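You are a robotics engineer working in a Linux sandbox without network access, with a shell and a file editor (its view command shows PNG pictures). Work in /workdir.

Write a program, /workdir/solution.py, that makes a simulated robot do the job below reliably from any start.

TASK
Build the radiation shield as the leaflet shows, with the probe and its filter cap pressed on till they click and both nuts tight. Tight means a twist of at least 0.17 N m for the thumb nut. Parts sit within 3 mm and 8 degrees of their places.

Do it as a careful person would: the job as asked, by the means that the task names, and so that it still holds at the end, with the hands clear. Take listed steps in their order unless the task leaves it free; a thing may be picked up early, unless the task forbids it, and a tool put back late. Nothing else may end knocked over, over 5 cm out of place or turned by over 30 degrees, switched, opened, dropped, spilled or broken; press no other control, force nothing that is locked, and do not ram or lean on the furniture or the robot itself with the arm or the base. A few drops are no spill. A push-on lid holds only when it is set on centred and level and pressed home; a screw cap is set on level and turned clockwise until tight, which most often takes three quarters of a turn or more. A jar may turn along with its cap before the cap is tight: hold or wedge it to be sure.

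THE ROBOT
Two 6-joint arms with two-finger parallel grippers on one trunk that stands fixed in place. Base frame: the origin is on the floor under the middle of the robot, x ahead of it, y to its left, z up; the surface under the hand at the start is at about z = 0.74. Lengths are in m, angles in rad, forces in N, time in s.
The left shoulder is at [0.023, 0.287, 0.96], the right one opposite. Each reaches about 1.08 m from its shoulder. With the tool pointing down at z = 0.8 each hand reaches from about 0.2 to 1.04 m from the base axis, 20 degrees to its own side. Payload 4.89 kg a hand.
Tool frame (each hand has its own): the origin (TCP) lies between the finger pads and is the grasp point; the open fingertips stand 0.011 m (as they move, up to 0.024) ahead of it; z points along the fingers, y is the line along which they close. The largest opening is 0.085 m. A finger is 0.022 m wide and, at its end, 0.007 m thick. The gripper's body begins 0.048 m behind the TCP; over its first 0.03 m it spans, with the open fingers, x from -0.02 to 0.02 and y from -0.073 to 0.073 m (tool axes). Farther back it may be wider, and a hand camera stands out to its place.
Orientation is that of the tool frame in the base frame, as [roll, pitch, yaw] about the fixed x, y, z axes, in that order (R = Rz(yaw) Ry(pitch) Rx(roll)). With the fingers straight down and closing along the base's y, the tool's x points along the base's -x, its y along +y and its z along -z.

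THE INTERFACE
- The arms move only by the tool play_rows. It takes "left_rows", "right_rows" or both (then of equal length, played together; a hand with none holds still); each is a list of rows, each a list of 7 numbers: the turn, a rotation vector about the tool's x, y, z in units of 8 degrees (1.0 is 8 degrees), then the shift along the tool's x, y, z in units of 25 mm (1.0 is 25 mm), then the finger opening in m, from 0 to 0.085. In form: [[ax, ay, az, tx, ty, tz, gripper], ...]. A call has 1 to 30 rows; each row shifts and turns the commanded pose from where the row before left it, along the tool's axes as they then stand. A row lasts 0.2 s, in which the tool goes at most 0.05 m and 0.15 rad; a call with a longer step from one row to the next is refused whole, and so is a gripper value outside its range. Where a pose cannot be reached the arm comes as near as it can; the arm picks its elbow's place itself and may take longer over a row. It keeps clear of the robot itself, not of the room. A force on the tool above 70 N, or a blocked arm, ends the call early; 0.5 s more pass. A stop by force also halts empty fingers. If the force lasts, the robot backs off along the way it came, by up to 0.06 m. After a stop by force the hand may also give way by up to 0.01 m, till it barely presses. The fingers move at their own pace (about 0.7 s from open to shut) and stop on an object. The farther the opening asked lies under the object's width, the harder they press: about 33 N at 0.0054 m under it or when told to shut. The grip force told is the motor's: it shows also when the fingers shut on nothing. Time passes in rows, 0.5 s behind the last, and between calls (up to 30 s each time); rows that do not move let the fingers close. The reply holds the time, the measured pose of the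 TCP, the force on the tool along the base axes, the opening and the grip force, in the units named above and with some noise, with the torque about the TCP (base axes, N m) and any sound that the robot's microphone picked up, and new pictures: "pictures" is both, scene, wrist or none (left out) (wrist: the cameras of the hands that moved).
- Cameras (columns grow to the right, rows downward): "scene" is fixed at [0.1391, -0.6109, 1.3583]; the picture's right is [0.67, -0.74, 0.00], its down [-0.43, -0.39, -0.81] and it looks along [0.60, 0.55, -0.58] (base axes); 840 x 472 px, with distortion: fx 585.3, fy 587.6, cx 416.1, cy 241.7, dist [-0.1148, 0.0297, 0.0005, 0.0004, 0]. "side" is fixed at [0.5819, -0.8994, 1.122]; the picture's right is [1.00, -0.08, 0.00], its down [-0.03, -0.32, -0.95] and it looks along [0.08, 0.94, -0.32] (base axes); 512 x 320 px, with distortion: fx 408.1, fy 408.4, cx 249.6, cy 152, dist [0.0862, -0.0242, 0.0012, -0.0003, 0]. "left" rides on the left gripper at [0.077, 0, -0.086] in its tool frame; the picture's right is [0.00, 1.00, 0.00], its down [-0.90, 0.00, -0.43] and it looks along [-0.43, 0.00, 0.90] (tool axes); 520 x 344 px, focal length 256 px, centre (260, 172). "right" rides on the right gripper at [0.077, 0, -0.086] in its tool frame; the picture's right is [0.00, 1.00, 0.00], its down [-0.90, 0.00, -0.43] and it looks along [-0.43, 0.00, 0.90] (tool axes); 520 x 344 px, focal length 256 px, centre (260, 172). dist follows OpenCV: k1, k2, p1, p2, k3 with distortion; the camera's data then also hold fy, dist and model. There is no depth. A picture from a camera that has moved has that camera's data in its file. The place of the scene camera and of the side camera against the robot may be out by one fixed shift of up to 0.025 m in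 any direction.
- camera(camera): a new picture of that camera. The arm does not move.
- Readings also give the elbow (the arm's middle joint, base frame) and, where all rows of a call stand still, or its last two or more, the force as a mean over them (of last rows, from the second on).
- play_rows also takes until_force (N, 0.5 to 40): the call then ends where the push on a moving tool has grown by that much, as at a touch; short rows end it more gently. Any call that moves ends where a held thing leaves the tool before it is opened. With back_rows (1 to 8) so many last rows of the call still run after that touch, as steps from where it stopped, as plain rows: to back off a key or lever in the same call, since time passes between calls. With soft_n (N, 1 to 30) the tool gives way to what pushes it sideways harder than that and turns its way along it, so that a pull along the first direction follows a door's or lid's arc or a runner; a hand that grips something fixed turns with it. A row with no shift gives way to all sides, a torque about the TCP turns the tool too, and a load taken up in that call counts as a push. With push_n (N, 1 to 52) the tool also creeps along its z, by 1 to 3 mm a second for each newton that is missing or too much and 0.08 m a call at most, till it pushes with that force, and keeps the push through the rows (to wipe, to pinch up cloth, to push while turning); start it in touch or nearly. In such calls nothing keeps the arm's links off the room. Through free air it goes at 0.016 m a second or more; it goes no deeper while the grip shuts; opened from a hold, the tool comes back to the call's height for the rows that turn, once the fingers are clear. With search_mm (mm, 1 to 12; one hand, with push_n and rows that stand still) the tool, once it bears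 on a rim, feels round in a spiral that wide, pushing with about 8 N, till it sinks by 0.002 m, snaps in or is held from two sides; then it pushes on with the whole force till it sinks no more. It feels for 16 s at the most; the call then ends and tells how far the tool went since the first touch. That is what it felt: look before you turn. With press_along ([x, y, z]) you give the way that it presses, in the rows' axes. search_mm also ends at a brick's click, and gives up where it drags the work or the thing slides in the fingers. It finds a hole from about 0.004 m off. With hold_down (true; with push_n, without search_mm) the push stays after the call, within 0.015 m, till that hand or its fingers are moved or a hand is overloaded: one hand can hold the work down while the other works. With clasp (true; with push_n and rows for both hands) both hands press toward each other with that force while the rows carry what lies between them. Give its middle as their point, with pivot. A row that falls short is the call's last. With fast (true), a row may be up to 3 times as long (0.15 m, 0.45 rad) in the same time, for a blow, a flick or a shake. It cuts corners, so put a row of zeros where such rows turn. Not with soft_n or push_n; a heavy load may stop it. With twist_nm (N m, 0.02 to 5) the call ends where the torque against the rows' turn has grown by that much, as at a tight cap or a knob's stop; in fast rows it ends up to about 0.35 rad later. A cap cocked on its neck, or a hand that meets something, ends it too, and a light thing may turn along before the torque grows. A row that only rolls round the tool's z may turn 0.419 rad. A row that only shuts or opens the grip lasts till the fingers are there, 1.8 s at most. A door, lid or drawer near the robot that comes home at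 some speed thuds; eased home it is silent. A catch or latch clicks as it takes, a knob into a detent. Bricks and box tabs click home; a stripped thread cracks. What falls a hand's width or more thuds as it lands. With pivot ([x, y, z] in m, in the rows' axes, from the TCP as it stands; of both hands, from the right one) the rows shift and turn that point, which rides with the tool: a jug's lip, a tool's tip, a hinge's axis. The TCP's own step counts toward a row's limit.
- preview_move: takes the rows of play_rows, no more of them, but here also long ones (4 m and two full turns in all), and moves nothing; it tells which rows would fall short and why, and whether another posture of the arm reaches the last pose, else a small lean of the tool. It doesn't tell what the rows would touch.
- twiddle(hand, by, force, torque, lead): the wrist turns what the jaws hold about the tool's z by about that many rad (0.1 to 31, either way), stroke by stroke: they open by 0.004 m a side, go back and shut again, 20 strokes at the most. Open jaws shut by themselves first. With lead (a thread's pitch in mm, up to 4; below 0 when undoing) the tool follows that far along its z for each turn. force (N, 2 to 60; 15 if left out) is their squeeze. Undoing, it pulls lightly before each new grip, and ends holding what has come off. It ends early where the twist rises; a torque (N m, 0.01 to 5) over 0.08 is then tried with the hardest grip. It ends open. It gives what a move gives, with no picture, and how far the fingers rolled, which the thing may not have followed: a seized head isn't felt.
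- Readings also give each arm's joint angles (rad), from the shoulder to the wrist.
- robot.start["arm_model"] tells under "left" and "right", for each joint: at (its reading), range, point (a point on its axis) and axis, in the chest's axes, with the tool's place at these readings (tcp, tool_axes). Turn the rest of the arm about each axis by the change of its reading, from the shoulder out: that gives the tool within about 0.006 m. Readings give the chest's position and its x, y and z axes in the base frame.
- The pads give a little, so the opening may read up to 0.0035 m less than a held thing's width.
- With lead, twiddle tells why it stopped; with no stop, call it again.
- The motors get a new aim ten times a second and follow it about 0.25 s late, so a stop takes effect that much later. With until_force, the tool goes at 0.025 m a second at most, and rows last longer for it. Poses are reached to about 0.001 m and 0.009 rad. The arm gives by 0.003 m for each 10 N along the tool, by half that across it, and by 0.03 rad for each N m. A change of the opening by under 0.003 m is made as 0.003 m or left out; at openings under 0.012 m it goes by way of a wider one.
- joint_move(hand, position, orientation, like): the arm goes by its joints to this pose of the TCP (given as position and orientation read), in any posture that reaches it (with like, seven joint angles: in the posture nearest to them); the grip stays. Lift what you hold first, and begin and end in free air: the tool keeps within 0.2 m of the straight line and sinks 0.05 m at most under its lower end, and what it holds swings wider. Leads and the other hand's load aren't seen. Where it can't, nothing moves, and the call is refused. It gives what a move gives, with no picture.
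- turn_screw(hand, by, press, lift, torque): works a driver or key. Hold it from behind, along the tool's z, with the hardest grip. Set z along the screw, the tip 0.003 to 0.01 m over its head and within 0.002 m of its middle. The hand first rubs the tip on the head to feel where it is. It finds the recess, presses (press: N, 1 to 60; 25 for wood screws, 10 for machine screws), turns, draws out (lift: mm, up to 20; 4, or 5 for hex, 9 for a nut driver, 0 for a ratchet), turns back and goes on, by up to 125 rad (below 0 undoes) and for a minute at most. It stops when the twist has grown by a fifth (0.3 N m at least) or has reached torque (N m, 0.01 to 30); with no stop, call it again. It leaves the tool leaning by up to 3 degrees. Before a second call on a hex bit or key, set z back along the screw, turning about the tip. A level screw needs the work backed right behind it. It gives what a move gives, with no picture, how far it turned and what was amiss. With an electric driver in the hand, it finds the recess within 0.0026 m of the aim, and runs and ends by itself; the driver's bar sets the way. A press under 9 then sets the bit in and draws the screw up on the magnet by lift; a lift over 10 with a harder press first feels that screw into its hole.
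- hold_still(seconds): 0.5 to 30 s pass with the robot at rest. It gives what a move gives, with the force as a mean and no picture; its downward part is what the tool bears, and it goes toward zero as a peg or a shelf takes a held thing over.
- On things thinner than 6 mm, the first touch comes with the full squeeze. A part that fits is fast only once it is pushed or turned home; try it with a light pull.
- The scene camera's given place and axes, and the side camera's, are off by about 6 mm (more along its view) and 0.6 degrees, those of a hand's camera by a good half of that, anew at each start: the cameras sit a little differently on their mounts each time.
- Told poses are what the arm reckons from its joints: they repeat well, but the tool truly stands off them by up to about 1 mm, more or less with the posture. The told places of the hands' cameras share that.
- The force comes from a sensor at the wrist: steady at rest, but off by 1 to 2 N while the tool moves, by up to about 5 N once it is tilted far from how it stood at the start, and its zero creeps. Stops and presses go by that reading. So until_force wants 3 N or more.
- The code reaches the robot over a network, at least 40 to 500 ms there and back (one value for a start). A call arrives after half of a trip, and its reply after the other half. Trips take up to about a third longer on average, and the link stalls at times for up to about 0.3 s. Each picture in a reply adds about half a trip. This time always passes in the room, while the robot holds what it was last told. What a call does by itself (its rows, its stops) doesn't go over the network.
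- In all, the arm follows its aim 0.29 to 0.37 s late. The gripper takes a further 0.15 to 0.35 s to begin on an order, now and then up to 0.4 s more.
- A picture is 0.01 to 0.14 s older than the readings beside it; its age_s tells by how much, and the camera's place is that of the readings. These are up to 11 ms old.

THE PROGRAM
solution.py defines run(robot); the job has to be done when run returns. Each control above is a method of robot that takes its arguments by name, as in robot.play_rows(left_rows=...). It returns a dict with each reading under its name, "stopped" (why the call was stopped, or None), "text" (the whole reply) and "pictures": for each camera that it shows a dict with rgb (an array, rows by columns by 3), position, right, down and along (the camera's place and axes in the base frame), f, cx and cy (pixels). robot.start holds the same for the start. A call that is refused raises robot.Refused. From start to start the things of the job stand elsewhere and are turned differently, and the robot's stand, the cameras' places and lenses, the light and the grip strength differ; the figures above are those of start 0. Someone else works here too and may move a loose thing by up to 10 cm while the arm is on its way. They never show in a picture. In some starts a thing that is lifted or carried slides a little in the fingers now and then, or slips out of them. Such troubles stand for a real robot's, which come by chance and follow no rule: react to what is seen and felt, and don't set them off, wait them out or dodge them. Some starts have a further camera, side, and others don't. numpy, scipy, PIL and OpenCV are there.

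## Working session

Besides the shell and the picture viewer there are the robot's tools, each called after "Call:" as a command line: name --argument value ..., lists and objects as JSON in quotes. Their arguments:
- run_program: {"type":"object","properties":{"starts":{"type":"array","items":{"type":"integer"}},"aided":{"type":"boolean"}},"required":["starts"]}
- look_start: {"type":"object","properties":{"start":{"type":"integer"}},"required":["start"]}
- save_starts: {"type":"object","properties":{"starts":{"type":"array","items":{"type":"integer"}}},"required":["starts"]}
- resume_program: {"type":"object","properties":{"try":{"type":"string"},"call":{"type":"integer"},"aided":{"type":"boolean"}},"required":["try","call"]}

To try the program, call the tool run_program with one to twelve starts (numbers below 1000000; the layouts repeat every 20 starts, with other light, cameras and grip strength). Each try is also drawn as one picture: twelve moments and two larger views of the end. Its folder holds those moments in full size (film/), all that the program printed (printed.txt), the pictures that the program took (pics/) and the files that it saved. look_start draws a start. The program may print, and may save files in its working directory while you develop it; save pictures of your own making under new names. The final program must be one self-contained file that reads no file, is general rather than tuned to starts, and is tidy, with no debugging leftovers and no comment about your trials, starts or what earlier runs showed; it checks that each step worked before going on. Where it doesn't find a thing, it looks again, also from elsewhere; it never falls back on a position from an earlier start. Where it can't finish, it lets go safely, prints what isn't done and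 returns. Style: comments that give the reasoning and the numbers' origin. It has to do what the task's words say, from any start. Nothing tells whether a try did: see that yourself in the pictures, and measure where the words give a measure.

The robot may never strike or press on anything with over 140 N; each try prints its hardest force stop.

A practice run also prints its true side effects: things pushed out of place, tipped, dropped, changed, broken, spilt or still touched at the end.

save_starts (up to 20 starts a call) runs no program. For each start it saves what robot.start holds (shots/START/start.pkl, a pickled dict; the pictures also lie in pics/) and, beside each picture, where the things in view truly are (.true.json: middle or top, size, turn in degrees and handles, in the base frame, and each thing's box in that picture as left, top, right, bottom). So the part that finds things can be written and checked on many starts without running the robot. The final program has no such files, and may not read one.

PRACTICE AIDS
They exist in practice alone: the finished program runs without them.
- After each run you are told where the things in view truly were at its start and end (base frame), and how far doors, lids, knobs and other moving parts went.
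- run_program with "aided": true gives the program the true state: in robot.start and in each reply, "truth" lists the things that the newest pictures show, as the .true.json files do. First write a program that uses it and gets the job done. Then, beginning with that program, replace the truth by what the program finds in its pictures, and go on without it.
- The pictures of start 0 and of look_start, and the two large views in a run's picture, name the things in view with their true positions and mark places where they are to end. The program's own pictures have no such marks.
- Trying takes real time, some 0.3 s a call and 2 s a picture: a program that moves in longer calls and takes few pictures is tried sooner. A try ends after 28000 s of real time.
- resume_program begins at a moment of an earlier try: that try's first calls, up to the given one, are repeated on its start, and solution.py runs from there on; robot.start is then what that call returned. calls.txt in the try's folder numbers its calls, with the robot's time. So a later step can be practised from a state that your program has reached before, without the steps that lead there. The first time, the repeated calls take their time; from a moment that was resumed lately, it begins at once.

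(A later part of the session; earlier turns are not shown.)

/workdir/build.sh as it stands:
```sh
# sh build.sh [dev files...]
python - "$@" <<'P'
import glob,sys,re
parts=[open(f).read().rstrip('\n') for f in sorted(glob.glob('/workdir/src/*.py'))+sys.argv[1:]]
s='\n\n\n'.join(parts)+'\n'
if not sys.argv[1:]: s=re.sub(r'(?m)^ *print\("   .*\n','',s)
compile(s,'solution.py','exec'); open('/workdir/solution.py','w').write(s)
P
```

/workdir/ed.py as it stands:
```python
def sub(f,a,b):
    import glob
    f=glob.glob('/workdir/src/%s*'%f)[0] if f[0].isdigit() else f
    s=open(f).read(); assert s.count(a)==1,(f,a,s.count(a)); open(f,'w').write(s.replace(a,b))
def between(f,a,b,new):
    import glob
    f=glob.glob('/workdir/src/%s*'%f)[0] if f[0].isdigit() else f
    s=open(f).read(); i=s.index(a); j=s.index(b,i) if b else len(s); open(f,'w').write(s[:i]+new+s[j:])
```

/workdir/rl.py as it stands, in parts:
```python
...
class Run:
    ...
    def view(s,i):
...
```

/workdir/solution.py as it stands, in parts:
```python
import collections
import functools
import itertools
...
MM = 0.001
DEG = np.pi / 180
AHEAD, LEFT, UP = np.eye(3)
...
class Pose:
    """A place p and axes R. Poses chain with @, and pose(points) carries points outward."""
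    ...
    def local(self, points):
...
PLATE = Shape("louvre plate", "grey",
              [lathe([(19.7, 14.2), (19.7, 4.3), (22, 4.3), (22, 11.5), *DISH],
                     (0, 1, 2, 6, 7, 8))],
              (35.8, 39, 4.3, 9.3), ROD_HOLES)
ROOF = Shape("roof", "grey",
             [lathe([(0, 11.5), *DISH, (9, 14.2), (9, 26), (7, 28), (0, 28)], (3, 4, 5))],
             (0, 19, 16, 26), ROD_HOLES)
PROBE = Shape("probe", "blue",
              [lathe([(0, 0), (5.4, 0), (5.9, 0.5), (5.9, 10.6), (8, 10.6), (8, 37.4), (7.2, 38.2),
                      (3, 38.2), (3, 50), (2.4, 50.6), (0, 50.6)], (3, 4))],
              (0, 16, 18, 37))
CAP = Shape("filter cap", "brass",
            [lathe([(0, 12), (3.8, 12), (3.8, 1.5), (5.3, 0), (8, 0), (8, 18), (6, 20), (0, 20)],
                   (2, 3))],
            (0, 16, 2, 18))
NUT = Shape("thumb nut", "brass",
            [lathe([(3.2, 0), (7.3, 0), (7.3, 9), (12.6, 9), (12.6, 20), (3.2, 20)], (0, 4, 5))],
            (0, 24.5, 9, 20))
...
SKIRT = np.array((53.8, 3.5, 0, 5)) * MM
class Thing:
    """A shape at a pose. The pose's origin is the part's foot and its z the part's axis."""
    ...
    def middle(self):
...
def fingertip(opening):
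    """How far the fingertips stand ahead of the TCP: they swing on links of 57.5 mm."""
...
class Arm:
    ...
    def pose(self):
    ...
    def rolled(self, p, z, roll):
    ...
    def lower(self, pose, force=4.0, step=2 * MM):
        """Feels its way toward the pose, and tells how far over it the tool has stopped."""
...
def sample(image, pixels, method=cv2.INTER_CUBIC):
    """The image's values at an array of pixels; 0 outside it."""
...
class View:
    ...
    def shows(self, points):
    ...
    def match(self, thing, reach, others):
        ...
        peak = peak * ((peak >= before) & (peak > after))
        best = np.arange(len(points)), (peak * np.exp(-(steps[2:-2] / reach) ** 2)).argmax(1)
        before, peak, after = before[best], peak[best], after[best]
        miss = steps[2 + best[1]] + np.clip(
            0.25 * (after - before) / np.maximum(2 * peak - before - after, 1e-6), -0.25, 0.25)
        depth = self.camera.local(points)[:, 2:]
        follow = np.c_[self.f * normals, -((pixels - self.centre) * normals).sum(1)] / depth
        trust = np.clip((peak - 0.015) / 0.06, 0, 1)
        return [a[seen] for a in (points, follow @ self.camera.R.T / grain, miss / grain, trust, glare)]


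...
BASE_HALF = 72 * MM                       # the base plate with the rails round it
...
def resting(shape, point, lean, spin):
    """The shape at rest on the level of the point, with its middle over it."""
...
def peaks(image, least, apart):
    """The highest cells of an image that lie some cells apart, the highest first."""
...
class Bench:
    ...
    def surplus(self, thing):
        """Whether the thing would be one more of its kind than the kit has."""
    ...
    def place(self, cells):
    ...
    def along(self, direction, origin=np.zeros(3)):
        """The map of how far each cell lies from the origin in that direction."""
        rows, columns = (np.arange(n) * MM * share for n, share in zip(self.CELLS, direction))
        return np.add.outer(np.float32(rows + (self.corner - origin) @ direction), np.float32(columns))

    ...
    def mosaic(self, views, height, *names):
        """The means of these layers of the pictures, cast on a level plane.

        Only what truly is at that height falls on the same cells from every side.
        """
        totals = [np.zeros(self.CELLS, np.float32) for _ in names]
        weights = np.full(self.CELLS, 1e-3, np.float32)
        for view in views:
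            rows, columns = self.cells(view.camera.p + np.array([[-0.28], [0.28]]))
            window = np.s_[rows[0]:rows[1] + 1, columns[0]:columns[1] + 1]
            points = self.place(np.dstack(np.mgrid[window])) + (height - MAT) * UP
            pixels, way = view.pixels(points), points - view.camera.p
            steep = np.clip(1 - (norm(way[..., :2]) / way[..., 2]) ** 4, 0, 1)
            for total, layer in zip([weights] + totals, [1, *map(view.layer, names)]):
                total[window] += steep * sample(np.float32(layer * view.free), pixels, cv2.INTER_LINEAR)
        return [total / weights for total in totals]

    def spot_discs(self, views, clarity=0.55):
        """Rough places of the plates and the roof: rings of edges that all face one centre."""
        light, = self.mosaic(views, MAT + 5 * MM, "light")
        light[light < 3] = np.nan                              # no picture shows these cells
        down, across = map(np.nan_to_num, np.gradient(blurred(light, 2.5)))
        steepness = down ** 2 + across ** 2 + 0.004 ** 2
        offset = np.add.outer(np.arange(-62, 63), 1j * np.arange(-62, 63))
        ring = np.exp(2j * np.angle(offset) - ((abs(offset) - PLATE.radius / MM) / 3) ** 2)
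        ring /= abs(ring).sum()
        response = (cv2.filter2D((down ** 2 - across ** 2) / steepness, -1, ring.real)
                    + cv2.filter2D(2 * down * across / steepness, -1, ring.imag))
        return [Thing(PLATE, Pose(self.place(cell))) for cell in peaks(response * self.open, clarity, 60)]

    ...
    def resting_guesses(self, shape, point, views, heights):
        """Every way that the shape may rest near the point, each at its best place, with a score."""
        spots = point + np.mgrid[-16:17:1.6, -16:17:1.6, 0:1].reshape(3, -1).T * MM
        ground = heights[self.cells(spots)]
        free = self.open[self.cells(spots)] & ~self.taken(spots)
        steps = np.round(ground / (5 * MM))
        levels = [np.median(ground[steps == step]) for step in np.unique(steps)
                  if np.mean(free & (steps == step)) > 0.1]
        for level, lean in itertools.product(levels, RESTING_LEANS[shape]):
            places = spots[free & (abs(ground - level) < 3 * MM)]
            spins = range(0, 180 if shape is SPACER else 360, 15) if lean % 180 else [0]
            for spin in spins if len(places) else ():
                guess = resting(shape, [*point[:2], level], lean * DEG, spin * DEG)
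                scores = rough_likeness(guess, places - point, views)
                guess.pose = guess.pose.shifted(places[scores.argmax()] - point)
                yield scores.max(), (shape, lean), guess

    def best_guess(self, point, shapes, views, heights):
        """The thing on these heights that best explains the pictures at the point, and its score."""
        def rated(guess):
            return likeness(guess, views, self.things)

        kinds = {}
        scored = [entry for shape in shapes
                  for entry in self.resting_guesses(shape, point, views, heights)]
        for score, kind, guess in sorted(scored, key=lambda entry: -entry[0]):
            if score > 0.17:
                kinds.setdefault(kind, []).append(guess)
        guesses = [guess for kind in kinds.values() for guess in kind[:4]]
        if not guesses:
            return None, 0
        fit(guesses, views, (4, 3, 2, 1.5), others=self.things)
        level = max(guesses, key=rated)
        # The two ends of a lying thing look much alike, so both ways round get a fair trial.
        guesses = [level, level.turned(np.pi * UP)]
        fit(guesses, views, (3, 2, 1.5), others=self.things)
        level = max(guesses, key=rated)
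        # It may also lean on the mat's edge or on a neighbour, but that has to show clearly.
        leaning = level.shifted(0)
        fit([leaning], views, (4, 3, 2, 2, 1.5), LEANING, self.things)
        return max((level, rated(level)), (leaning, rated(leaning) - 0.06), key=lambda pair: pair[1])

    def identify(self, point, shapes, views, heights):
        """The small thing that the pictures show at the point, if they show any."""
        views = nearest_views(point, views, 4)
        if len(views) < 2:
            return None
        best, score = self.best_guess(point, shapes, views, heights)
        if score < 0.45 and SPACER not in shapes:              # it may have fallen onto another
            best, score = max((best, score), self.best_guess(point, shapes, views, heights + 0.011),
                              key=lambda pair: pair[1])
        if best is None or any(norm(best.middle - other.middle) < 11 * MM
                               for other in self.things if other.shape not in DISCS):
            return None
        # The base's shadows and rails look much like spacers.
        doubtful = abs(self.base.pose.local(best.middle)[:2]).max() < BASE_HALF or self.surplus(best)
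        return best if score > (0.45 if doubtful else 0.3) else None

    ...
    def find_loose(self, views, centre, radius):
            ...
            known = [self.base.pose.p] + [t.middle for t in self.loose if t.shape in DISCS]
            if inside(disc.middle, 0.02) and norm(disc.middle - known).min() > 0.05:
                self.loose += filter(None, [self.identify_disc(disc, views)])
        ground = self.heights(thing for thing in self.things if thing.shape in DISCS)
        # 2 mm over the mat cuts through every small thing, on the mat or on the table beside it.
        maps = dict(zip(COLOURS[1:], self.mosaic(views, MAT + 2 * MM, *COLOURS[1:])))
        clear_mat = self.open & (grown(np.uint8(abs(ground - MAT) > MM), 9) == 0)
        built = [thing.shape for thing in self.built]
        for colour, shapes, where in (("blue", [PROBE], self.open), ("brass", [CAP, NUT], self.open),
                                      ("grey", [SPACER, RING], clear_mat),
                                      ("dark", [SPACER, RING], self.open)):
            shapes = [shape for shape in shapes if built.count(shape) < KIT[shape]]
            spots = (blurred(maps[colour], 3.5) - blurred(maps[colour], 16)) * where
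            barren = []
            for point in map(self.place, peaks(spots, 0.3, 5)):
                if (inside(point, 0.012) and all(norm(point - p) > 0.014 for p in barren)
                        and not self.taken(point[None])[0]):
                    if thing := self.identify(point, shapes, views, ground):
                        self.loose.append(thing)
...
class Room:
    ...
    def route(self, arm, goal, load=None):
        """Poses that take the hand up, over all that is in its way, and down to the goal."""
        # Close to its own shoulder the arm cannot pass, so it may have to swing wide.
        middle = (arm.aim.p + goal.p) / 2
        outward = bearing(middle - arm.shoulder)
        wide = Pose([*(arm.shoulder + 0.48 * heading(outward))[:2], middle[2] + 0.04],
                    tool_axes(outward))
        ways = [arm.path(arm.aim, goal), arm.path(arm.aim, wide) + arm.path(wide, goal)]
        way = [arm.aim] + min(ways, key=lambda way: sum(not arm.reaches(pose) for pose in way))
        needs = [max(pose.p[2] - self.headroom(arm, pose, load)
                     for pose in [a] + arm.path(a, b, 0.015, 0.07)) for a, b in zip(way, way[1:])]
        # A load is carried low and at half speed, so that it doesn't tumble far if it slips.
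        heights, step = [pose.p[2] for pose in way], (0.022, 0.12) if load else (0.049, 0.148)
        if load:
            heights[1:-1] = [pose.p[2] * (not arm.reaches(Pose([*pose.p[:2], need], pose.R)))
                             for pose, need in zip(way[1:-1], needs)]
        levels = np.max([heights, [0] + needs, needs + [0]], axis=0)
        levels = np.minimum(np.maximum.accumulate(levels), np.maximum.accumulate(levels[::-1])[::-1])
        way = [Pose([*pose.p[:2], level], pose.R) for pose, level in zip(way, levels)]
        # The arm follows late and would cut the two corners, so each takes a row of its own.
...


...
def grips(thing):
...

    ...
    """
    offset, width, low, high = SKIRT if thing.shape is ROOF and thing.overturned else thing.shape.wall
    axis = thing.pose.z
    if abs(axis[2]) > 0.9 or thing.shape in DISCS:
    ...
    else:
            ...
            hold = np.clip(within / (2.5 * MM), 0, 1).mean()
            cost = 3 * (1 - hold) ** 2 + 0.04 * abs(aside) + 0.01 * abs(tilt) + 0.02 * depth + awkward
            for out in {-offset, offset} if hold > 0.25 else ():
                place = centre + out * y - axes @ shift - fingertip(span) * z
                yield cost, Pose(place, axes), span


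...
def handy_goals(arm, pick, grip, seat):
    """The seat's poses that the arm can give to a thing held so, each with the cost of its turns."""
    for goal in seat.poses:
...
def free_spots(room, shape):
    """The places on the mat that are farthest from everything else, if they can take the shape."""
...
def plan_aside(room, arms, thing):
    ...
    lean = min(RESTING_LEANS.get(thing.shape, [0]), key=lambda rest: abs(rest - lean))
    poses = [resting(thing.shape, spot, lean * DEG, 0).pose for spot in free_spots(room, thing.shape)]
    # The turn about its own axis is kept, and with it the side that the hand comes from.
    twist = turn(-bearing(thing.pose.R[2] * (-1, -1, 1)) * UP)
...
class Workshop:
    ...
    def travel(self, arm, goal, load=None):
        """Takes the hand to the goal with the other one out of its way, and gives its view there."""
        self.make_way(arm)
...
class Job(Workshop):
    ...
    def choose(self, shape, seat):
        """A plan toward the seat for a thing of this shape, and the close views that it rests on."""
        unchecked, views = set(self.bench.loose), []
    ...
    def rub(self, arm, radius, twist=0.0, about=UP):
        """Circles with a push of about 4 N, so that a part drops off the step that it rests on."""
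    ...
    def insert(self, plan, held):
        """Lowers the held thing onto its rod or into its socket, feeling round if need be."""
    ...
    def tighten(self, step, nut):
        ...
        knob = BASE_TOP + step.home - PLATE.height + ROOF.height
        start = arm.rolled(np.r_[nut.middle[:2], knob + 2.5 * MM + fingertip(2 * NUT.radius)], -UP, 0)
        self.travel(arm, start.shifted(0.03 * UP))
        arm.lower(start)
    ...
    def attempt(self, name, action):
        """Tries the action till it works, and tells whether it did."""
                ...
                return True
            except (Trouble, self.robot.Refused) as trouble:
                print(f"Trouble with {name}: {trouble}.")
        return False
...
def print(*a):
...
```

```bash
cd /workdir && python - <<'E'
from ed import *
sub('10','import collections\n','''"""Builds the radiation shield as its leaflet shows.

The probe is pressed into the base's socket and the filter cap onto the probe, each till it clicks.
Four times two spacers and a louvre plate go down the rods, then two spacers and the roof, and the
two thumb nuts are run down tight.

Only the hand cameras are used: the rods leave the parts 0.6 mm of play, and a hand camera can be
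calibrated well enough for that by looking at the base from many sides. Things are found by fitting
their known outlines to the pictures. Grips and ways are planned over a height map of the bench.
Each part is looked at before it is taken, in the hand, and in its place; after any trouble the
bench is surveyed anew and the step is tried again.
"""

import collections
''')
sub('40','''        return [a[seen] for a in (points, follow @ self.camera.R.T / grain, miss / grain, trust, glare)]''',
'''        found = points, follow @ self.camera.R.T / grain, miss / grain, trust, glare
        return [values[seen] for values in found]''')
sub('50','''        return np.add.outer(np.float32(rows + (self.corner - origin) @ direction), np.float32(columns))''',
'''        rows = rows + (self.corner - origin) @ direction
        return np.add.outer(np.float32(rows), np.float32(columns))''')
sub('50','''                total[window] += steep * sample(np.float32(layer * view.free), pixels, cv2.INTER_LINEAR)''',
'''                image = np.float32(layer * view.free)
                total[window] += steep * sample(image, pixels, cv2.INTER_LINEAR)''')
sub('50','''        return [Thing(PLATE, Pose(self.place(cell))) for cell in peaks(response * self.open, clarity, 60)]''',
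'''        cells = peaks(response * self.open, clarity, 60)
        return [Thing(PLATE, Pose(self.place(cell))) for cell in cells]''')
sub('50','''"""Every way that the shape may rest near the point, each at its best place, with a score."""''','''"""Each way that the shape may rest near the point, at its best place, with a score."""''')
sub('50','''"""The thing on these heights that best explains the pictures at the point, and its score."""''','''"""The thing on these heights that best fits the pictures at the point, and its score."""''')
sub('50','''        return max((level, rated(level)), (leaning, rated(leaning) - 0.06), key=lambda pair: pair[1])''',
'''        return max((level, rated(level)), (leaning, rated(leaning) - 0.06),
                   key=lambda pair: pair[1])''')
sub('50','''        doubtful = abs(self.base.pose.local(best.middle)[:2]).max() < BASE_HALF or self.surplus(best)
        return best if score > (0.45 if doubtful else 0.3) else None''','''        on_base = abs(self.base.pose.local(best.middle)[:2]).max() < BASE_HALF
        return best if score > (0.45 if on_base or self.surplus(best) else 0.3) else None''')
sub('50','''        for colour, shapes, where in (("blue", [PROBE], self.open), ("brass", [CAP, NUT], self.open),
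''','''        for colour, shapes, where in (("blue", [PROBE], self.open),
                                      ("brass", [CAP, NUT], self.open),
''')
sub('60','''        levels = np.minimum(np.maximum.accumulate(levels), np.maximum.accumulate(levels[::-1])[::-1])''',
'''        levels = np.minimum(np.maximum.accumulate(levels),
                            np.maximum.accumulate(levels[::-1])[::-1])''')
sub('60','''    offset, width, low, high = SKIRT if thing.shape is ROOF and thing.overturned else thing.shape.wall
''','''    on_knob = thing.shape is ROOF and thing.overturned
    offset, width, low, high = SKIRT if on_knob else thing.shape.wall
''')
sub('60','''            cost = 3 * (1 - hold) ** 2 + 0.04 * abs(aside) + 0.01 * abs(tilt) + 0.02 * depth + awkward
''','''            cost = 3 * (1 - hold) ** 2 + 0.04 * abs(aside) + 0.01 * abs(tilt) + 0.02 * depth
''')
sub('60','yield cost, Pose(place, axes), span','yield cost + awkward, Pose(place, axes), span')
sub('60','''"""The seat's poses that the arm can give to a thing held so, each with the cost of its turns."""''','''"""The seat's poses that the arm can give to a thing held so, with the cost of the turns."""''')
sub('60','''    poses = [resting(thing.shape, spot, lean * DEG, 0).pose for spot in free_spots(room, thing.shape)]''','''    poses = [resting(thing.shape, spot, lean * DEG, 0).pose
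             for spot in free_spots(room, thing.shape)]''')
sub('70','''"""Takes the hand to the goal with the other one out of its way, and gives its view there."""''','''"""Takes the hand to the goal with the other one out of its way, and gives its view."""''')
sub('80','''"""A plan toward the seat for a thing of this shape, and the close views that it rests on."""''','''"""A plan toward the seat for a thing of this shape, and the close views it rests on."""''')
sub('80','''        start = arm.rolled(np.r_[nut.middle[:2], knob + 2.5 * MM + fingertip(2 * NUT.radius)], -UP, 0)
''','''        height = knob + 2.5 * MM + fingertip(2 * NUT.radius)
        start = arm.rolled(np.r_[nut.middle[:2], height], -UP, 0)
''')
sub('80','''            except (Trouble, self.robot.Refused) as trouble:
''','''            # The numerical errors are those of fits to pictures that show too little.
            except (Trouble, self.robot.Refused, ValueError, cv2.error) as trouble:
''')
E
sh build.sh && awk 'length>100 {print FNR": "length}' solution.py; grep -n "print(\|open(" solution.py; python -m pyflakes solution.py 2>&1 | head; python - <<'E'
import re,ast,collections
s=open('/workdir/solution.py').read(); t=ast.parse(s)
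names=[n.name for n in ast.walk(t) if isinstance(n,(ast.FunctionDef,ast.ClassDef))]+[x.id for n in t.body if isinstance(n,ast.Assign) for g in n.targets for x in ast.walk(g) if isinstance(x,ast.Name)]
use=collections.Counter([n.id for n in ast.walk(t) if isinstance(n,ast.Name) and isinstance(n.ctx,ast.Load)]+[n.attr for n in ast.walk(t) if isinstance(n,ast.Attribute) and isinstance(n.ctx,ast.Load)])
print([n for n in names if not use[n]])
for f in ast.walk(t):
    if isinstance(f,ast.FunctionDef):
        st={n.id for n in ast.walk(f) if isinstance(n,ast.Name) and isinstance(n.ctx,ast.Store)}|{a.arg for a in f.args.args}; ld={n.id for n in ast.walk(f) if isinstance(n,ast.Name) and isinstance(n.ctx,ast.Load)}
        if st-ld-{'_','self'}: print(f.name,st-ld)
print([n.attr for n in ast.walk(t) if isinstance(n,ast.Attribute) and isinstance(n.ctx,ast.Store) and not use[n.attr]])
E
```

```text
1789:                print(f"Trouble with {name}: {trouble}.")
1800:        print("Not done: " + ", ".join(step.name for step in steps) + ".")
1802:        print("The shield is built.")
python3.13: No module named pyflakes
['run', '__call__', '__matmul__']
slide_down {'short', 'count'}
[]
```

```bash
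cd /workdir && python - <<'E'
from ed import *
between('80','        for count, (radius, twist) in enumerate','    def insert(','''        for radius, twist in ((1, 0), (1.6, 0), (1.1, 1), (1.1, -1)):
            if arm.pose.p[2] - bottom.p[2] > 2.5 * MM:
                self.rub(arm, radius * MM, twist * DEG, arm.aim(held.middle))
                arm.lower(Pose([*arm.aim.p[:2], bottom.p[2]], arm.aim.R), 5, 1.5 * MM)
                print("   rub", radius, twist, ((arm.pose.p - bottom.p) / MM).round(1))

''')
between('80','    job.attempt("clearing the hands"',None,'''    undone = [step.name for step in steps]
    if not job.attempt("clearing the hands", job.retire):
        undone.append("clearing the hands")
    print(f"Not done: {', '.join(undone)}." if undone else "The shield is built.")
''')
E
sh build.sh && python -c "import solution" && tail -32 solution.py && cp -r src src_020 && cp solution.py solution_020.py
```

```text
    def recover(self):
        self.put_back()
        if self.bench and self.placer is None:
            self.survey()

    def retire(self):
        self.put_back()
        self.make_way(None)

    def attempt(self, name, action):
        """Tries the action till it works, and tells whether it did."""
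        for count in range(6):
            try:
                if count:
                    self.recover()
                action()
                return True
            # The numerical errors are those of fits to pictures that show too little.
            except (Trouble, self.robot.Refused, ValueError, cv2.error) as trouble:
                print(f"Trouble with {name}: {trouble}.")
        return False


def run(robot):
    job, steps = Job(robot), list(leaflet_steps())
    if job.attempt("finding the kit", job.explore):
        while steps and job.attempt(steps[0].name, functools.partial(job.mount, steps[0])):
            steps.pop(0)
    undone = [step.name for step in steps]
    if not job.attempt("clearing the hands", job.retire):
        undone.append("clearing the hands")
    print(f"Not done: {', '.join(undone)}." if undone else "The shield is built.")
```

Call:
run_program --starts '[501,502,503,505,506,507,509,510,513,514,516,517]' --aided false

```text
start 501: the program ran to its end; ended at 1583 s after 387 calls; force stops 0; side effects: none; picture: runs/020_start501/film.png
truly, at the start (base frame, m): rod spacer middle [0.351, -0.394, 0.747], turned -135.0 degrees; rod spacer middle [0.364, -0.126, 0.757], turned -49.0 degrees; louvre plate middle [0.411, 0.29, 0.757], turned -166.0 degrees; rod spacer middle [0.479, -0.323, 0.757], turned -55.0 degrees; rod spacer middle [0.51, -0.234, 0.757], turned 70.0 degrees; louvre plate middle [0.399, -0.007, 0.757], turned 142.0 degrees; rod spacer middle [0.51, -0.291, 0.757], turned -52.0 degrees; rod spacer middle [0.372, -0.272, 0.757], turned -34.0 degrees; louvre plate middle [0.595, 0.23, 0.757], turned -90.0 degrees; rod spacer middle [0.392, -0.235, 0.757], turned -53.0 degrees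; rod spacer middle [0.443, -0.308, 0.757], turned -32.0 degrees; louvre plate middle [0.595, 0.085, 0.757], turned -90.0 degrees; rod spacer middle [0.578, -0.314, 0.757], turned 3.0 degrees; rod spacer middle [0.484, -0.444, 0.747], turned 88.0 degrees; shield roof middle [0.595, -0.22, 0.763], turned -90.0 degrees; air probe middle [0.399, -0.45, 0.748], turned 99.0 degrees
truly, at the end (base frame, m): rod spacer middle [0.55, -0.092, 0.801], turned -90.0 degrees; rod spacer middle [0.55, -0.092, 0.767], turned -47.0 degrees; louvre plate middle [0.55, -0.058, 0.77], turned 90.0 degrees; rod spacer middle [0.549, -0.026, 0.818], turned -10.0 degrees; rod spacer middle [0.549, -0.092, 0.835], turned 84.0 degrees; louvre plate middle [0.55, -0.059, 0.804], turned 90.0 degrees; rod spacer middle [0.549, -0.026, 0.767], turned 6.0 degrees; rod spacer middle [0.55, -0.092, 0.784], turned 2.0 degrees; louvre plate middle [0.55, -0.059, 0.821], turned -90.0 degrees; rod spacer middle [0.549, -0.026, 0.784], turned -24.0 degrees; rod spacer middle [0.549, -0.092, 0.818], turned 12.0 degrees; louvre plate middle [0.55, -0.059, 0.787], turned -90.0 degrees; rod spacer middle [0.55, -0.027, 0.835], turned 29.0 degrees; rod spacer middle [0.55, -0.026, 0.801], turned 119.0 degrees; shield roof middle [0.55, -0.06, 0.844], turned -91.0 degrees; air probe middle [0.55, -0.059, 0.786], turned -103.0 degrees
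The shield is built.

start 502: the program ran to its end; ended at 1599 s after 388 calls; force stops 0; side effects: none; picture: runs/020_start502/film.png
truly, at the start (base frame, m): rod spacer middle [0.718, -0.001, 0.757], turned -135.0 degrees; rod spacer middle [0.442, -0.093, 0.757], turned -18.0 degrees; louvre plate middle [0.488, 0.261, 0.757], turned 14.0 degrees; rod spacer middle [0.426, -0.453, 0.747], turned 99.0 degrees; rod spacer middle [0.556, -0.236, 0.757], turned -90.0 degrees; louvre plate middle [0.476, 0.101, 0.757], turned 2.0 degrees; rod spacer middle [0.566, -0.341, 0.757], turned 41.0 degrees; rod spacer middle [0.443, -0.353, 0.757], turned -76.0 degrees; louvre plate middle [0.645, 0.23, 0.757], turned -90.0 degrees; rod spacer middle [0.422, -0.384, 0.757], turned 7.0 degrees; rod spacer middle [0.495, -0.321, 0.757], turned 149.0 degrees; louvre plate middle [0.645, 0.085, 0.757], turned -90.0 degrees; rod spacer middle [0.444, -0.314, 0.757], turned 75.0 degrees; rod spacer middle [0.671, -0.414, 0.757], turned -106.0 degrees; shield roof middle [0.645, -0.22, 0.763], turned -90.0 degrees; air probe middle [0.556, -0.31, 0.758], turned -25.0 degrees
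truly, at the end (base frame, m): rod spacer middle [0.6, -0.027, 0.767], turned -133.0 degrees; rod spacer middle [0.601, -0.092, 0.767], turned 8.0 degrees; louvre plate middle [0.6, -0.059, 0.804], turned -90.0 degrees; rod spacer middle [0.6, -0.027, 0.801], turned 177.0 degrees; rod spacer middle [0.6, -0.027, 0.784], turned -80.0 degrees; louvre plate middle [0.6, -0.06, 0.821], turned -90.0 degrees; rod spacer middle [0.6, -0.027, 0.835], turned 75.0 degrees; rod spacer middle [0.6, -0.093, 0.835], turned -45.0 degrees; louvre plate middle [0.6, -0.06, 0.787], turned -90.0 degrees; rod spacer middle [0.6, -0.027, 0.818], turned 28.0 degrees; rod spacer middle [0.6, -0.092, 0.801], turned -167.0 degrees; louvre plate middle [0.6, -0.06, 0.77], turned -90.0 degrees; rod spacer middle [0.6, -0.092, 0.818], turned 95.0 degrees; shield roof middle [0.601, -0.061, 0.844], turned -91.0 degrees; air probe middle [0.6, -0.06, 0.786], turned 74.0 degrees; filter cap middle [0.6, -0.06, 0.81], turned 140.0 degrees
The shield is built.

start 503: the program ran to its end; ended at 1627 s after 406 calls; force stops 0; side effects: none; picture: runs/020_start503/film.png
truly, at the start (base frame, m): rod spacer middle [0.364, -0.339, 0.757], turned 118.0 degrees; rod spacer middle [0.386, -0.162, 0.757], turned 124.0 degrees; louvre plate middle [0.414, 0.36, 0.756], turned 125.0 degrees; rod spacer middle [0.37, -0.266, 0.757], turned -169.0 degrees; rod spacer middle [0.366, -0.38, 0.747], turned -11.0 degrees; louvre plate middle [0.38, 0.085, 0.757], turned 132.0 degrees; rod spacer middle [0.51, -0.294, 0.757], turned -46.0 degrees; rod spacer middle [0.45, -0.232, 0.757], turned 57.0 degrees; louvre plate middle [0.644, 0.29, 0.757], turned -35.0 degrees;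 rod spacer middle [0.391, -0.238, 0.757], turned -84.0 degrees; rod spacer middle [0.52, -0.238, 0.757], turned 162.0 degrees; louvre plate middle [0.595, 0.135, 0.757], turned -90.0 degrees; rod spacer middle [0.377, -0.408, 0.747], turned 17.0 degrees; rod spacer middle [0.561, -0.409, 0.747], turned -43.0 degrees; shield roof middle [0.611, -0.15, 0.763], turned 101.0 degrees; air probe middle [0.583, -0.256, 0.758], turned 37.0 degrees
truly, at the end (base frame, m): rod spacer middle [0.551, -0.043, 0.801], turned 177.0 degrees; rod spacer middle [0.551, 0.023, 0.767], turned 151.0 degrees; louvre plate middle [0.55, -0.009, 0.821], turned 90.0 degrees; rod spacer middle [0.55, -0.043, 0.818], turned -125.0 degrees; rod spacer middle [0.55, -0.042, 0.835], turned 95.0 degrees; louvre plate middle [0.551, -0.009, 0.787], turned 90.0 degrees; rod spacer middle [0.551, -0.042, 0.784], turned 2.0 degrees; rod spacer middle [0.551, -0.043, 0.767], turned 99.0 degrees; louvre plate middle [0.551, -0.01, 0.804], turned -90.0 degrees; rod spacer middle [0.55, 0.024, 0.801], turned -51.0 degrees; rod spacer middle [0.551, 0.023, 0.784], turned -151.0 degrees; louvre plate middle [0.551, -0.009, 0.77], turned -90.0 degrees; rod spacer middle [0.55, 0.023, 0.835], turned 76.0 degrees; rod spacer middle [0.55, 0.023, 0.818], turned 16.0 degrees; shield roof middle [0.55, -0.011, 0.844], turned 89.0 degrees; air probe middle [0.55, -0.01, 0.787], turned -107.0 degrees
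The shield is built.

start 505: the program ran to its end; ended at 1803 s after 456 calls; force stops 0; side effects: none; picture: runs/020_start505/film.png
truly, at the start (base frame, m): rod spacer middle [0.313, -0.312, 0.757], turned -50.0 degrees; rod spacer middle [0.373, -0.021, 0.757], turned -176.0 degrees; louvre plate middle [0.384, 0.246, 0.757], turned -89.0 degrees; rod spacer middle [0.367, -0.323, 0.757], turned -111.0 degrees; rod spacer middle [0.367, -0.357, 0.757], turned -158.0 degrees; louvre plate middle [0.338, -0.114, 0.757], turned 102.0 degrees; rod spacer middle [0.331, -0.487, 0.747], turned 51.0 degrees; rod spacer middle [0.455, -0.299, 0.757], turned -179.0 degrees; louvre plate middle [0.545, 0.18, 0.757], turned -90.0 degrees; rod spacer middle [0.563, -0.349, 0.757], turned -94.0 degrees; rod spacer middle [0.496, -0.39, 0.757], turned -159.0 degrees; louvre plate middle [0.545, 0.035, 0.757], turned -90.0 degrees; rod spacer middle [0.43, -0.359, 0.757], turned 9.0 degrees; rod spacer middle [0.6, -0.465, 0.757], turned 34.0 degrees; shield roof middle [0.531, -0.267, 0.763], turned -180.0 degrees; air probe middle [0.609, -0.354, 0.758], turned 60.0 degrees
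truly, at the end (base frame, m): louvre plate middle [0.5, -0.111, 0.77], turned -90.0 degrees; louvre plate middle [0.501, -0.11, 0.821], turned 90.0 degrees; rod spacer middle [0.499, -0.143, 0.835], turned -158.0 degrees; louvre plate middle [0.501, -0.11, 0.787], turned -90.0 degrees; rod spacer middle [0.5, -0.078, 0.835], turned -175.0 degrees; louvre plate middle [0.501, -0.111, 0.804], turned -90.0 degrees; rod spacer middle [0.501, -0.143, 0.784], turned 83.0 degrees; shield roof middle [0.5, -0.111, 0.844], turned -90.0 degrees; air probe middle [0.5, -0.11, 0.786], turned 90.0 degrees; filter cap middle [0.5, -0.11, 0.81], turned -175.0 degrees; thumb nut middle [0.5, -0.143, 0.855], turned -170.0 degrees; thumb nut middle [0.5, -0.077, 0.855], turned 109.0 degrees; wire brush middle [0.15, -0.78, 0.87], turned -180.0 degrees; orange t-shirt middle [0.682, 0.414, 0.784], its own corners (two of the hem, then the upper outer ends) [[0.674, 0.508, 0.744], [0.702, 0.403, 0.742], [0.554, 0.494, 0.752], [0.742, 0.483, 0.741]], the middle of its top edge [0.65, 0.303, 0.744], 12% lying open
Trouble with the roof: the roof did not go on.
The shield is built.

start 506: the program ran to its end; ended at 1587 s after 374 calls; force stops 0; side effects: none; picture: runs/020_start506/film.png
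truly, at the start (base frame, m): rod spacer middle [0.701, 0.016, 0.757], turned -173.0 degrees; rod spacer middle [0.403, -0.089, 0.747], turned -45.0 degrees; louvre plate middle [0.476, 0.354, 0.756], turned -66.0 degrees; rod spacer middle [0.727, -0.247, 0.757], turned 52.0 degrees; rod spacer middle [0.514, -0.19, 0.757], turned -123.0 degrees; louvre plate middle [0.442, 0.132, 0.757], turned 162.0 degrees; rod spacer middle [0.484, -0.324, 0.757], turned -178.0 degrees; rod spacer middle [0.439, -0.32, 0.757], turned -141.0 degrees; louvre plate middle [0.652, 0.287, 0.757], turned -73.0 degrees; rod spacer middle [0.435, -0.247, 0.757], turned 173.0 degrees; rod spacer middle [0.506, -0.285, 0.757], turned -47.0 degrees; louvre plate middle [0.645, 0.135, 0.757], turned -90.0 degrees; rod spacer middle [0.561, -0.225, 0.757], turned -27.0 degrees; rod spacer middle [0.761, -0.362, 0.747], turned -110.0 degrees; shield roof middle [0.645, -0.17, 0.763], turned -90.0 degrees; air probe middle [0.682, -0.273, 0.758], turned 135.0 degrees
truly, at the end (base frame, m): rod spacer middle [0.601, -0.043, 0.767], turned -162.0 degrees; rod spacer middle [0.601, -0.043, 0.835], turned -44.0 degrees; louvre plate middle [0.601, -0.01, 0.821], turned -89.0 degrees; rod spacer middle [0.6, 0.023, 0.835], turned 74.0 degrees; rod spacer middle [0.6, 0.023, 0.784], turned 18.0 degrees; louvre plate middle [0.6, -0.01, 0.804], turned 91.0 degrees; rod spacer middle [0.6, 0.022, 0.801], turned -134.0 degrees; rod spacer middle [0.6, -0.043, 0.801], turned -88.0 degrees; louvre plate middle [0.6, -0.011, 0.787], turned -90.0 degrees; rod spacer middle [0.6, -0.042, 0.784], turned -126.0 degrees; rod spacer middle [0.6, -0.043, 0.818], turned -1.0 degrees; louvre plate middle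 [0.6, -0.009, 0.77], turned -89.0 degrees; rod spacer middle [0.6, 0.023, 0.767], turned 12.0 degrees; shield roof middle [0.601, -0.011, 0.844], turned -90.0 degrees; air probe middle [0.6, -0.01, 0.786], turned -164.0 degrees; filter cap middle [0.6, -0.01, 0.81], turned 92.0 degrees
The shield is built.

start 507: the program ran to its end; ended at 1782 s after 454 calls; force stops 0; side effects: none; picture: runs/020_start507/film.png
truly, at the start (base frame, m): rod spacer middle [0.301, -0.259, 0.747], turned 20.0 degrees; rod spacer middle [0.595, 0.047, 0.757], turned 38.0 degrees; louvre plate middle [0.403, 0.335, 0.757], turned 91.0 degrees; rod spacer middle [0.452, -0.296, 0.757], turned 114.0 degrees; rod spacer middle [0.504, -0.253, 0.757], turned -34.0 degrees; louvre plate middle [0.339, 0.103, 0.757], turned 126.0 degrees; rod spacer middle [0.624, -0.225, 0.757], turned 1.0 degrees; rod spacer middle [0.617, -0.272, 0.757], turned 45.0 degrees; louvre plate middle [0.556, 0.271, 0.757], turned 86.0 degrees; rod spacer middle [0.327, -0.324, 0.757], turned 55.0 degrees; rod spacer middle [0.361, -0.219, 0.757], turned -101.0 degrees; louvre plate middle [0.545, 0.135, 0.757], turned -90.0 degrees; rod spacer middle [0.382, -0.189, 0.757], turned -168.0 degrees; rod spacer middle [0.529, -0.416, 0.747], turned -87.0 degrees; shield roof middle [0.536, -0.164, 0.763], turned 102.0 degrees; air probe middle [0.317, -0.186, 0.758], turned 41.0 degrees
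truly, at the end (base frame, m): rod spacer middle [0.5, 0.024, 0.801], turned 60.0 degrees; rod spacer middle [0.5, -0.043, 0.767], turned -12.0 degrees; louvre plate middle [0.5, -0.009, 0.804], turned 90.0 degrees; rod spacer middle [0.5, -0.042, 0.784], turned -177.0 degrees; rod spacer middle [0.5, 0.023, 0.835], turned -63.0 degrees; louvre plate middle [0.5, -0.01, 0.821], turned 90.0 degrees; rod spacer middle [0.5, 0.024, 0.784], turned 42.0 degrees; rod spacer middle [0.5, -0.042, 0.801], turned 90.0 degrees; louvre plate middle [0.5, -0.008, 0.787], turned 90.0 degrees; rod spacer middle [0.5, 0.023, 0.767], turned 150.0 degrees; rod spacer middle [0.5, 0.023, 0.818], turned -74.0 degrees; louvre plate middle [0.5, -0.009, 0.77], turned -90.0 degrees; rod spacer middle [0.5, -0.042, 0.835], turned -153.0 degrees; rod spacer middle [0.5, -0.041, 0.818], turned -27.0 degrees; shield roof middle [0.5, -0.01, 0.844], turned 90.0 degrees; air probe middle [0.5, -0.009, 0.786], turned 104.0 degrees
Trouble with the roof: the roof did not go on.
The shield is built.

start 509: the program ran to its end; ended at 1525 s after 381 calls; force stops 0; side effects: none; picture: runs/020_start509/film.png
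truly, at the start (base frame, m): rod spacer middle [0.578, 0.011, 0.757], turned 12.0 degrees; rod spacer middle [0.535, 0.019, 0.757], turned -8.0 degrees; louvre plate middle [0.313, 0.311, 0.757], turned 94.0 degrees; rod spacer middle [0.341, -0.323, 0.757], turned 66.0 degrees; rod spacer middle [0.285, -0.19, 0.757], turned 8.0 degrees; louvre plate middle [0.295, 0.157, 0.757], turned 115.0 degrees; rod spacer middle [0.557, -0.277, 0.757], turned 142.0 degrees; rod spacer middle [0.293, -0.362, 0.757], turned 57.0 degrees; louvre plate middle [0.552, 0.29, 0.757], turned -70.0 degrees; rod spacer middle [0.44, -0.193, 0.757], turned -139.0 degrees; rod spacer middle [0.35, -0.198, 0.757], turned 85.0 degrees; louvre plate middle [0.495, 0.135, 0.757], turned -90.0 degrees; rod spacer middle [0.299, -0.225, 0.757], turned -49.0 degrees; rod spacer middle [0.542, -0.322, 0.757], turned -153.0 degrees; shield roof middle [0.521, -0.143, 0.763], turned -179.0 degrees; air probe middle [0.405, -0.264, 0.758], turned 103.0 degrees
truly, at the end (base frame, m): rod spacer middle [0.45, 0.023, 0.818], turned -2.0 degrees; rod spacer middle [0.45, -0.042, 0.818], turned 113.0 degrees; louvre plate middle [0.451, -0.009, 0.804], turned 90.0 degrees; rod spacer middle [0.451, -0.043, 0.767], turned 88.0 degrees; rod spacer middle [0.45, -0.043, 0.835], turned 23.0 degrees; louvre plate middle [0.451, -0.01, 0.821], turned 90.0 degrees; rod spacer middle [0.45, -0.043, 0.801], turned -176.0 degrees; rod spacer middle [0.451, -0.042, 0.784], turned 122.0 degrees; louvre plate middle [0.451, -0.009, 0.787], turned -90.0 degrees; rod spacer middle [0.451, 0.024, 0.784], turned -106.0 degrees; rod spacer middle [0.45, 0.024, 0.767], turned 119.0 degrees; louvre plate middle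 [0.45, -0.01, 0.77], turned -90.0 degrees; rod spacer middle [0.451, 0.023, 0.835], turned -33.0 degrees; rod spacer middle [0.45, 0.023, 0.801], turned -107.0 degrees; shield roof middle [0.451, -0.011, 0.844], turned -91.0 degrees; air probe middle [0.451, -0.01, 0.787], turned 90.0 degrees
The shield is built.

start 510: the program ran to its end; ended at 1514 s after 376 calls; force stops 0; side effects: none; picture: runs/020_start510/film.png
truly, at the start (base frame, m): rod spacer middle [0.769, -0.166, 0.757], turned -144.0 degrees; rod spacer middle [0.673, -0.158, 0.757], turned 126.0 degrees; louvre plate middle [0.688, 0.337, 0.757], turned 89.0 degrees; rod spacer middle [0.628, -0.354, 0.757], turned 176.0 degrees; rod spacer middle [0.766, -0.26, 0.757], turned -25.0 degrees; louvre plate middle [0.651, 0.072, 0.757], turned -168.0 degrees; rod spacer middle [0.885, -0.275, 0.757], turned 55.0 degrees; rod spacer middle [0.717, -0.314, 0.757], turned 5.0 degrees; louvre plate middle [0.917, 0.284, 0.757], turned 105.0 degrees; rod spacer middle [0.667, -0.193, 0.757], turned 107.0 degrees; rod spacer middle [0.655, -0.413, 0.747], turned -159.0 degrees; louvre plate middle [0.845, 0.135, 0.757], turned -90.0 degrees; rod spacer middle [0.625, -0.295, 0.757], turned -67.0 degrees; rod spacer middle [0.923, -0.308, 0.757], turned -163.0 degrees; shield roof middle [0.885, -0.146, 0.763], turned 5.0 degrees; air probe middle [0.732, -0.241, 0.758], turned 78.0 degrees
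truly, at the end (base frame, m): rod spacer middle [0.801, -0.043, 0.784], turned -115.0 degrees; rod spacer middle [0.801, 0.022, 0.818], turned 158.0 degrees; louvre plate middle [0.801, -0.009, 0.804], turned 90.0 degrees; rod spacer middle [0.801, 0.023, 0.767], turned -123.0 degrees; rod spacer middle [0.801, 0.022, 0.835], turned -11.0 degrees; louvre plate middle [0.801, -0.011, 0.821], turned 90.0 degrees; rod spacer middle [0.8, -0.043, 0.767], turned 152.0 degrees; rod spacer middle [0.801, -0.043, 0.835], turned 18.0 degrees; louvre plate middle [0.801, -0.01, 0.787], turned 90.0 degrees; rod spacer middle [0.801, -0.043, 0.818], turned 124.0 degrees; rod spacer middle [0.801, 0.022, 0.801], turned -97.0 degrees; louvre plate middle [0.801, -0.01, 0.77], turned -90.0 degrees; rod spacer middle [0.801, 0.023, 0.784], turned -20.0 degrees; rod spacer middle [0.801, -0.043, 0.801], turned -119.0 degrees; shield roof middle [0.801, -0.011, 0.844], turned 90.0 degrees; air probe middle [0.801, -0.01, 0.786], turned -78.0 degrees
The shield is built.

start 513: the program ran to its end; ended at 1595 s after 373 calls; force stops 1, the hardest at 70 N; side effects: none; picture: runs/020_start513/film.png
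truly, at the start (base frame, m): rod spacer middle [0.916, -0.049, 0.757], turned 136.0 degrees; rod spacer middle [0.762, -0.143, 0.757], turned -109.0 degrees; louvre plate middle [0.728, 0.361, 0.755], turned -164.0 degrees; rod spacer middle [0.629, -0.325, 0.757], turned -123.0 degrees; rod spacer middle [0.761, -0.222, 0.757], turned 32.0 degrees; louvre plate middle [0.649, -0.033, 0.757], turned -173.0 degrees; rod spacer middle [0.824, -0.259, 0.757], turned -15.0 degrees; rod spacer middle [0.659, -0.285, 0.757], turned 139.0 degrees; louvre plate middle [0.925, 0.287, 0.757], turned -1.0 degrees; rod spacer middle [0.779, -0.275, 0.757], turned -81.0 degrees; rod spacer middle [0.925, -0.196, 0.757], turned -58.0 degrees; louvre plate middle [0.802, 0.138, 0.757], turned 112.0 degrees; rod spacer middle [0.624, -0.364, 0.757], turned 58.0 degrees; rod spacer middle [0.742, -0.391, 0.747], turned 93.0 degrees; shield roof middle [0.845, -0.17, 0.763], turned -90.0 degrees; air probe middle [0.887, -0.274, 0.758], turned 132.0 degrees
truly, at the end (base frame, m): rod spacer middle [0.8, -0.042, 0.767], turned -171.0 degrees; rod spacer middle [0.801, 0.024, 0.784], turned -93.0 degrees; louvre plate middle [0.8, -0.009, 0.821], turned 89.0 degrees; rod spacer middle [0.8, -0.042, 0.818], turned -115.0 degrees; rod spacer middle [0.8, 0.024, 0.767], turned 90.0 degrees; louvre plate middle [0.8, -0.009, 0.804], turned -91.0 degrees; rod spacer middle [0.8, -0.042, 0.835], turned -16.0 degrees; rod spacer middle [0.8, -0.042, 0.784], turned 171.0 degrees; louvre plate middle [0.8, -0.009, 0.787], turned -91.0 degrees; rod spacer middle [0.801, 0.023, 0.835], turned -67.0 degrees; rod spacer middle [0.801, 0.023, 0.818], turned -42.0 degrees; louvre plate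 middle [0.8, -0.01, 0.77], turned 89.0 degrees; rod spacer middle [0.8, 0.024, 0.801], turned 119.0 degrees; rod spacer middle [0.8, -0.042, 0.801], turned 124.0 degrees; shield roof middle [0.8, -0.01, 0.844], turned -91.0 degrees; air probe middle [0.8, -0.009, 0.786], turned -91.0 degrees
Trouble with the probe: the force on the tool passed its limit at 70 N (the readings are from after the stop).
The shield is built.

start 514: the program ran to its end; ended at 1779 s after 410 calls; force stops 0; side effects: none; picture: runs/020_start514/film.png
truly, at the start (base frame, m): rod spacer middle [0.493, -0.304, 0.746], turned 90.0 degrees; rod spacer middle [0.821, 0.114, 0.757], turned 36.0 degrees; louvre plate middle [0.569, 0.313, 0.757], turned -179.0 degrees; rod spacer middle [0.57, -0.291, 0.757], turned 166.0 degrees; rod spacer middle [0.566, -0.227, 0.757], turned 118.0 degrees; louvre plate middle [0.553, 0.105, 0.757], turned -109.0 degrees; rod spacer middle [0.546, -0.418, 0.747], turned 83.0 degrees; rod spacer middle [0.524, -0.265, 0.757], turned 14.0 degrees; louvre plate middle [0.767, 0.236, 0.757], turned -126.0 degrees; rod spacer middle [0.538, -0.175, 0.757], turned 114.0 degrees; rod spacer middle [0.65, -0.2, 0.757], turned -15.0 degrees; louvre plate middle [0.545, -0.048, 0.757], turned -179.0 degrees; rod spacer middle [0.654, -0.245, 0.757], turned -39.0 degrees; rod spacer middle [0.594, -0.41, 0.747], turned 134.0 degrees; shield roof middle [0.745, -0.17, 0.763], turned -90.0 degrees; air probe middle [0.531, -0.208, 0.758], turned 10.0 degrees
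truly, at the end (base frame, m): louvre plate middle [0.701, -0.01, 0.821], turned 89.0 degrees; louvre plate middle [0.701, -0.011, 0.77], turned -90.0 degrees; louvre plate middle [0.701, -0.01, 0.787], turned 89.0 degrees; louvre plate middle [0.7, -0.01, 0.804], turned -90.0 degrees; shield roof middle [0.701, -0.011, 0.844], turned -90.0 degrees; air probe middle [0.701, -0.01, 0.787], turned -89.0 degrees; filter cap middle [0.701, -0.01, 0.81], turned -168.0 degrees; thumb nut middle [0.7, -0.043, 0.855], turned 27.0 degrees; thumb nut middle [0.701, 0.023, 0.855], turned 99.0 degrees; wire brush middle [0.35, -0.68, 0.87], turned -180.0 degrees; base plate middle [0.35, -0.85, 0.856], turned -180.0 degrees
Trouble with the right thumb nut: the thumb nut did not get tight.
Trouble with the left thumb nut: the thumb nut did not get tight.
The shield is built.

start 516: the program ran to its end; ended at 1558 s after 385 calls; force stops 0; side effects: none; picture: runs/020_start516/film.png
truly, at the start (base frame, m): rod spacer middle [0.603, -0.082, 0.757], turned -170.0 degrees; rod spacer middle [0.324, 0.148, 0.757], turned -161.0 degrees; louvre plate middle [0.384, 0.313, 0.757], turned -59.0 degrees; rod spacer middle [0.332, -0.351, 0.757], turned 72.0 degrees; rod spacer middle [0.62, -0.251, 0.757], turned -98.0 degrees; louvre plate middle [0.345, 0.04, 0.757], turned -20.0 degrees; rod spacer middle [0.343, -0.283, 0.757], turned -2.0 degrees; rod spacer middle [0.392, -0.306, 0.757], turned 111.0 degrees; louvre plate middle [0.576, 0.287, 0.757], turned -111.0 degrees; rod spacer middle [0.395, -0.223, 0.757], turned 178.0 degrees; rod spacer middle [0.59, -0.186, 0.757], turned -114.0 degrees; louvre plate middle [0.545, 0.135,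 0.757], turned -90.0 degrees; rod spacer middle [0.359, -0.221, 0.757], turned 52.0 degrees; rod spacer middle [0.56, -0.322, 0.757], turned 179.0 degrees; shield roof middle [0.509, -0.154, 0.763], turned 176.0 degrees; air probe middle [0.52, -0.258, 0.758], turned 105.0 degrees
truly, at the end (base frame, m): rod spacer middle [0.5, -0.043, 0.767], turned -129.0 degrees; rod spacer middle [0.5, -0.043, 0.784], turned 170.0 degrees; louvre plate middle [0.5, -0.01, 0.804], turned -90.0 degrees; rod spacer middle [0.5, 0.023, 0.784], turned 171.0 degrees; rod spacer middle [0.501, 0.023, 0.801], turned -47.0 degrees; louvre plate middle [0.5, -0.01, 0.821], turned -90.0 degrees; rod spacer middle [0.5, 0.023, 0.767], turned 50.0 degrees; rod spacer middle [0.501, -0.043, 0.801], turned 157.0 degrees; louvre plate middle [0.501, -0.011, 0.787], turned 90.0 degrees; rod spacer middle [0.499, -0.043, 0.835], turned -167.0 degrees; rod spacer middle [0.5, 0.023, 0.818], turned -86.0 degrees; louvre plate middle [0.5, -0.009, 0.77], turned -90.0 degrees; rod spacer middle [0.5, 0.022, 0.835], turned 66.0 degrees; rod spacer middle [0.5, -0.043, 0.818], turned -136.0 degrees; shield roof middle [0.501, -0.011, 0.844], turned -90.0 degrees; air probe middle [0.5, -0.01, 0.786], turned -75.0 degrees
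The shield is built.

start 517: the program ran to its end; ended at 1768 s after 408 calls; force stops 0; side effects: none; picture: runs/020_start517/film.png
truly, at the start (base frame, m): rod spacer middle [0.795, -0.031, 0.757], turned 146.0 degrees; rod spacer middle [0.842, -0.075, 0.746], turned 91.0 degrees; louvre plate middle [0.559, 0.368, 0.754], turned -53.0 degrees; rod spacer middle [0.656, -0.257, 0.757], turned 153.0 degrees; rod spacer middle [0.544, -0.278, 0.757], turned -178.0 degrees; louvre plate middle [0.53, -0.083, 0.757], turned 137.0 degrees; rod spacer middle [0.638, -0.299, 0.757], turned -74.0 degrees; rod spacer middle [0.638, -0.204, 0.757], turned 99.0 degrees; louvre plate middle [0.745, 0.28, 0.757], turned -90.0 degrees; rod spacer middle [0.517, -0.209, 0.757], turned 21.0 degrees; rod spacer middle [0.517, -0.383, 0.747], turned 99.0 degrees; louvre plate middle [0.745, 0.135, 0.757], turned -90.0 degrees; rod spacer middle [0.597, -0.307, 0.757], turned 56.0 degrees; rod spacer middle [0.646, -0.396, 0.747], turned 38.0 degrees; shield roof middle [0.766, -0.172, 0.763], turned 0.0 degrees; air probe middle [0.601, -0.268, 0.758], turned 75.0 degrees
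truly, at the end (base frame, m): rod spacer middle [0.7, -0.042, 0.767], turned 30.0 degrees; rod spacer middle [0.699, 0.023, 0.835], turned -98.0 degrees; louvre plate middle [0.7, -0.008, 0.821], turned -90.0 degrees; louvre plate middle [0.7, -0.01, 0.77], turned 90.0 degrees; rod spacer middle [0.699, -0.042, 0.784], turned 144.0 degrees; louvre plate middle [0.699, -0.009, 0.787], turned -90.0 degrees; louvre plate middle [0.699, -0.009, 0.804], turned -90.0 degrees; rod spacer middle [0.699, -0.042, 0.835], turned 81.0 degrees; shield roof middle [0.699, -0.01, 0.844], turned 90.0 degrees; air probe middle [0.699, -0.009, 0.787], turned -90.0 degrees; filter cap middle [0.699, -0.009, 0.81], turned 173.0 degrees; thumb nut middle [0.699, 0.024, 0.855], turned 135.0 degrees; thumb nut middle [0.699, -0.042, 0.855], turned 48.0 degrees; wire brush middle [0.35, -0.68, 0.87], turned 180.0 degrees; base plate middle [0.35, -0.85, 0.856], turned -180.0 degrees
Trouble with louvre plate 1: something was in the way to the louvre plate.
The shield is built.
```

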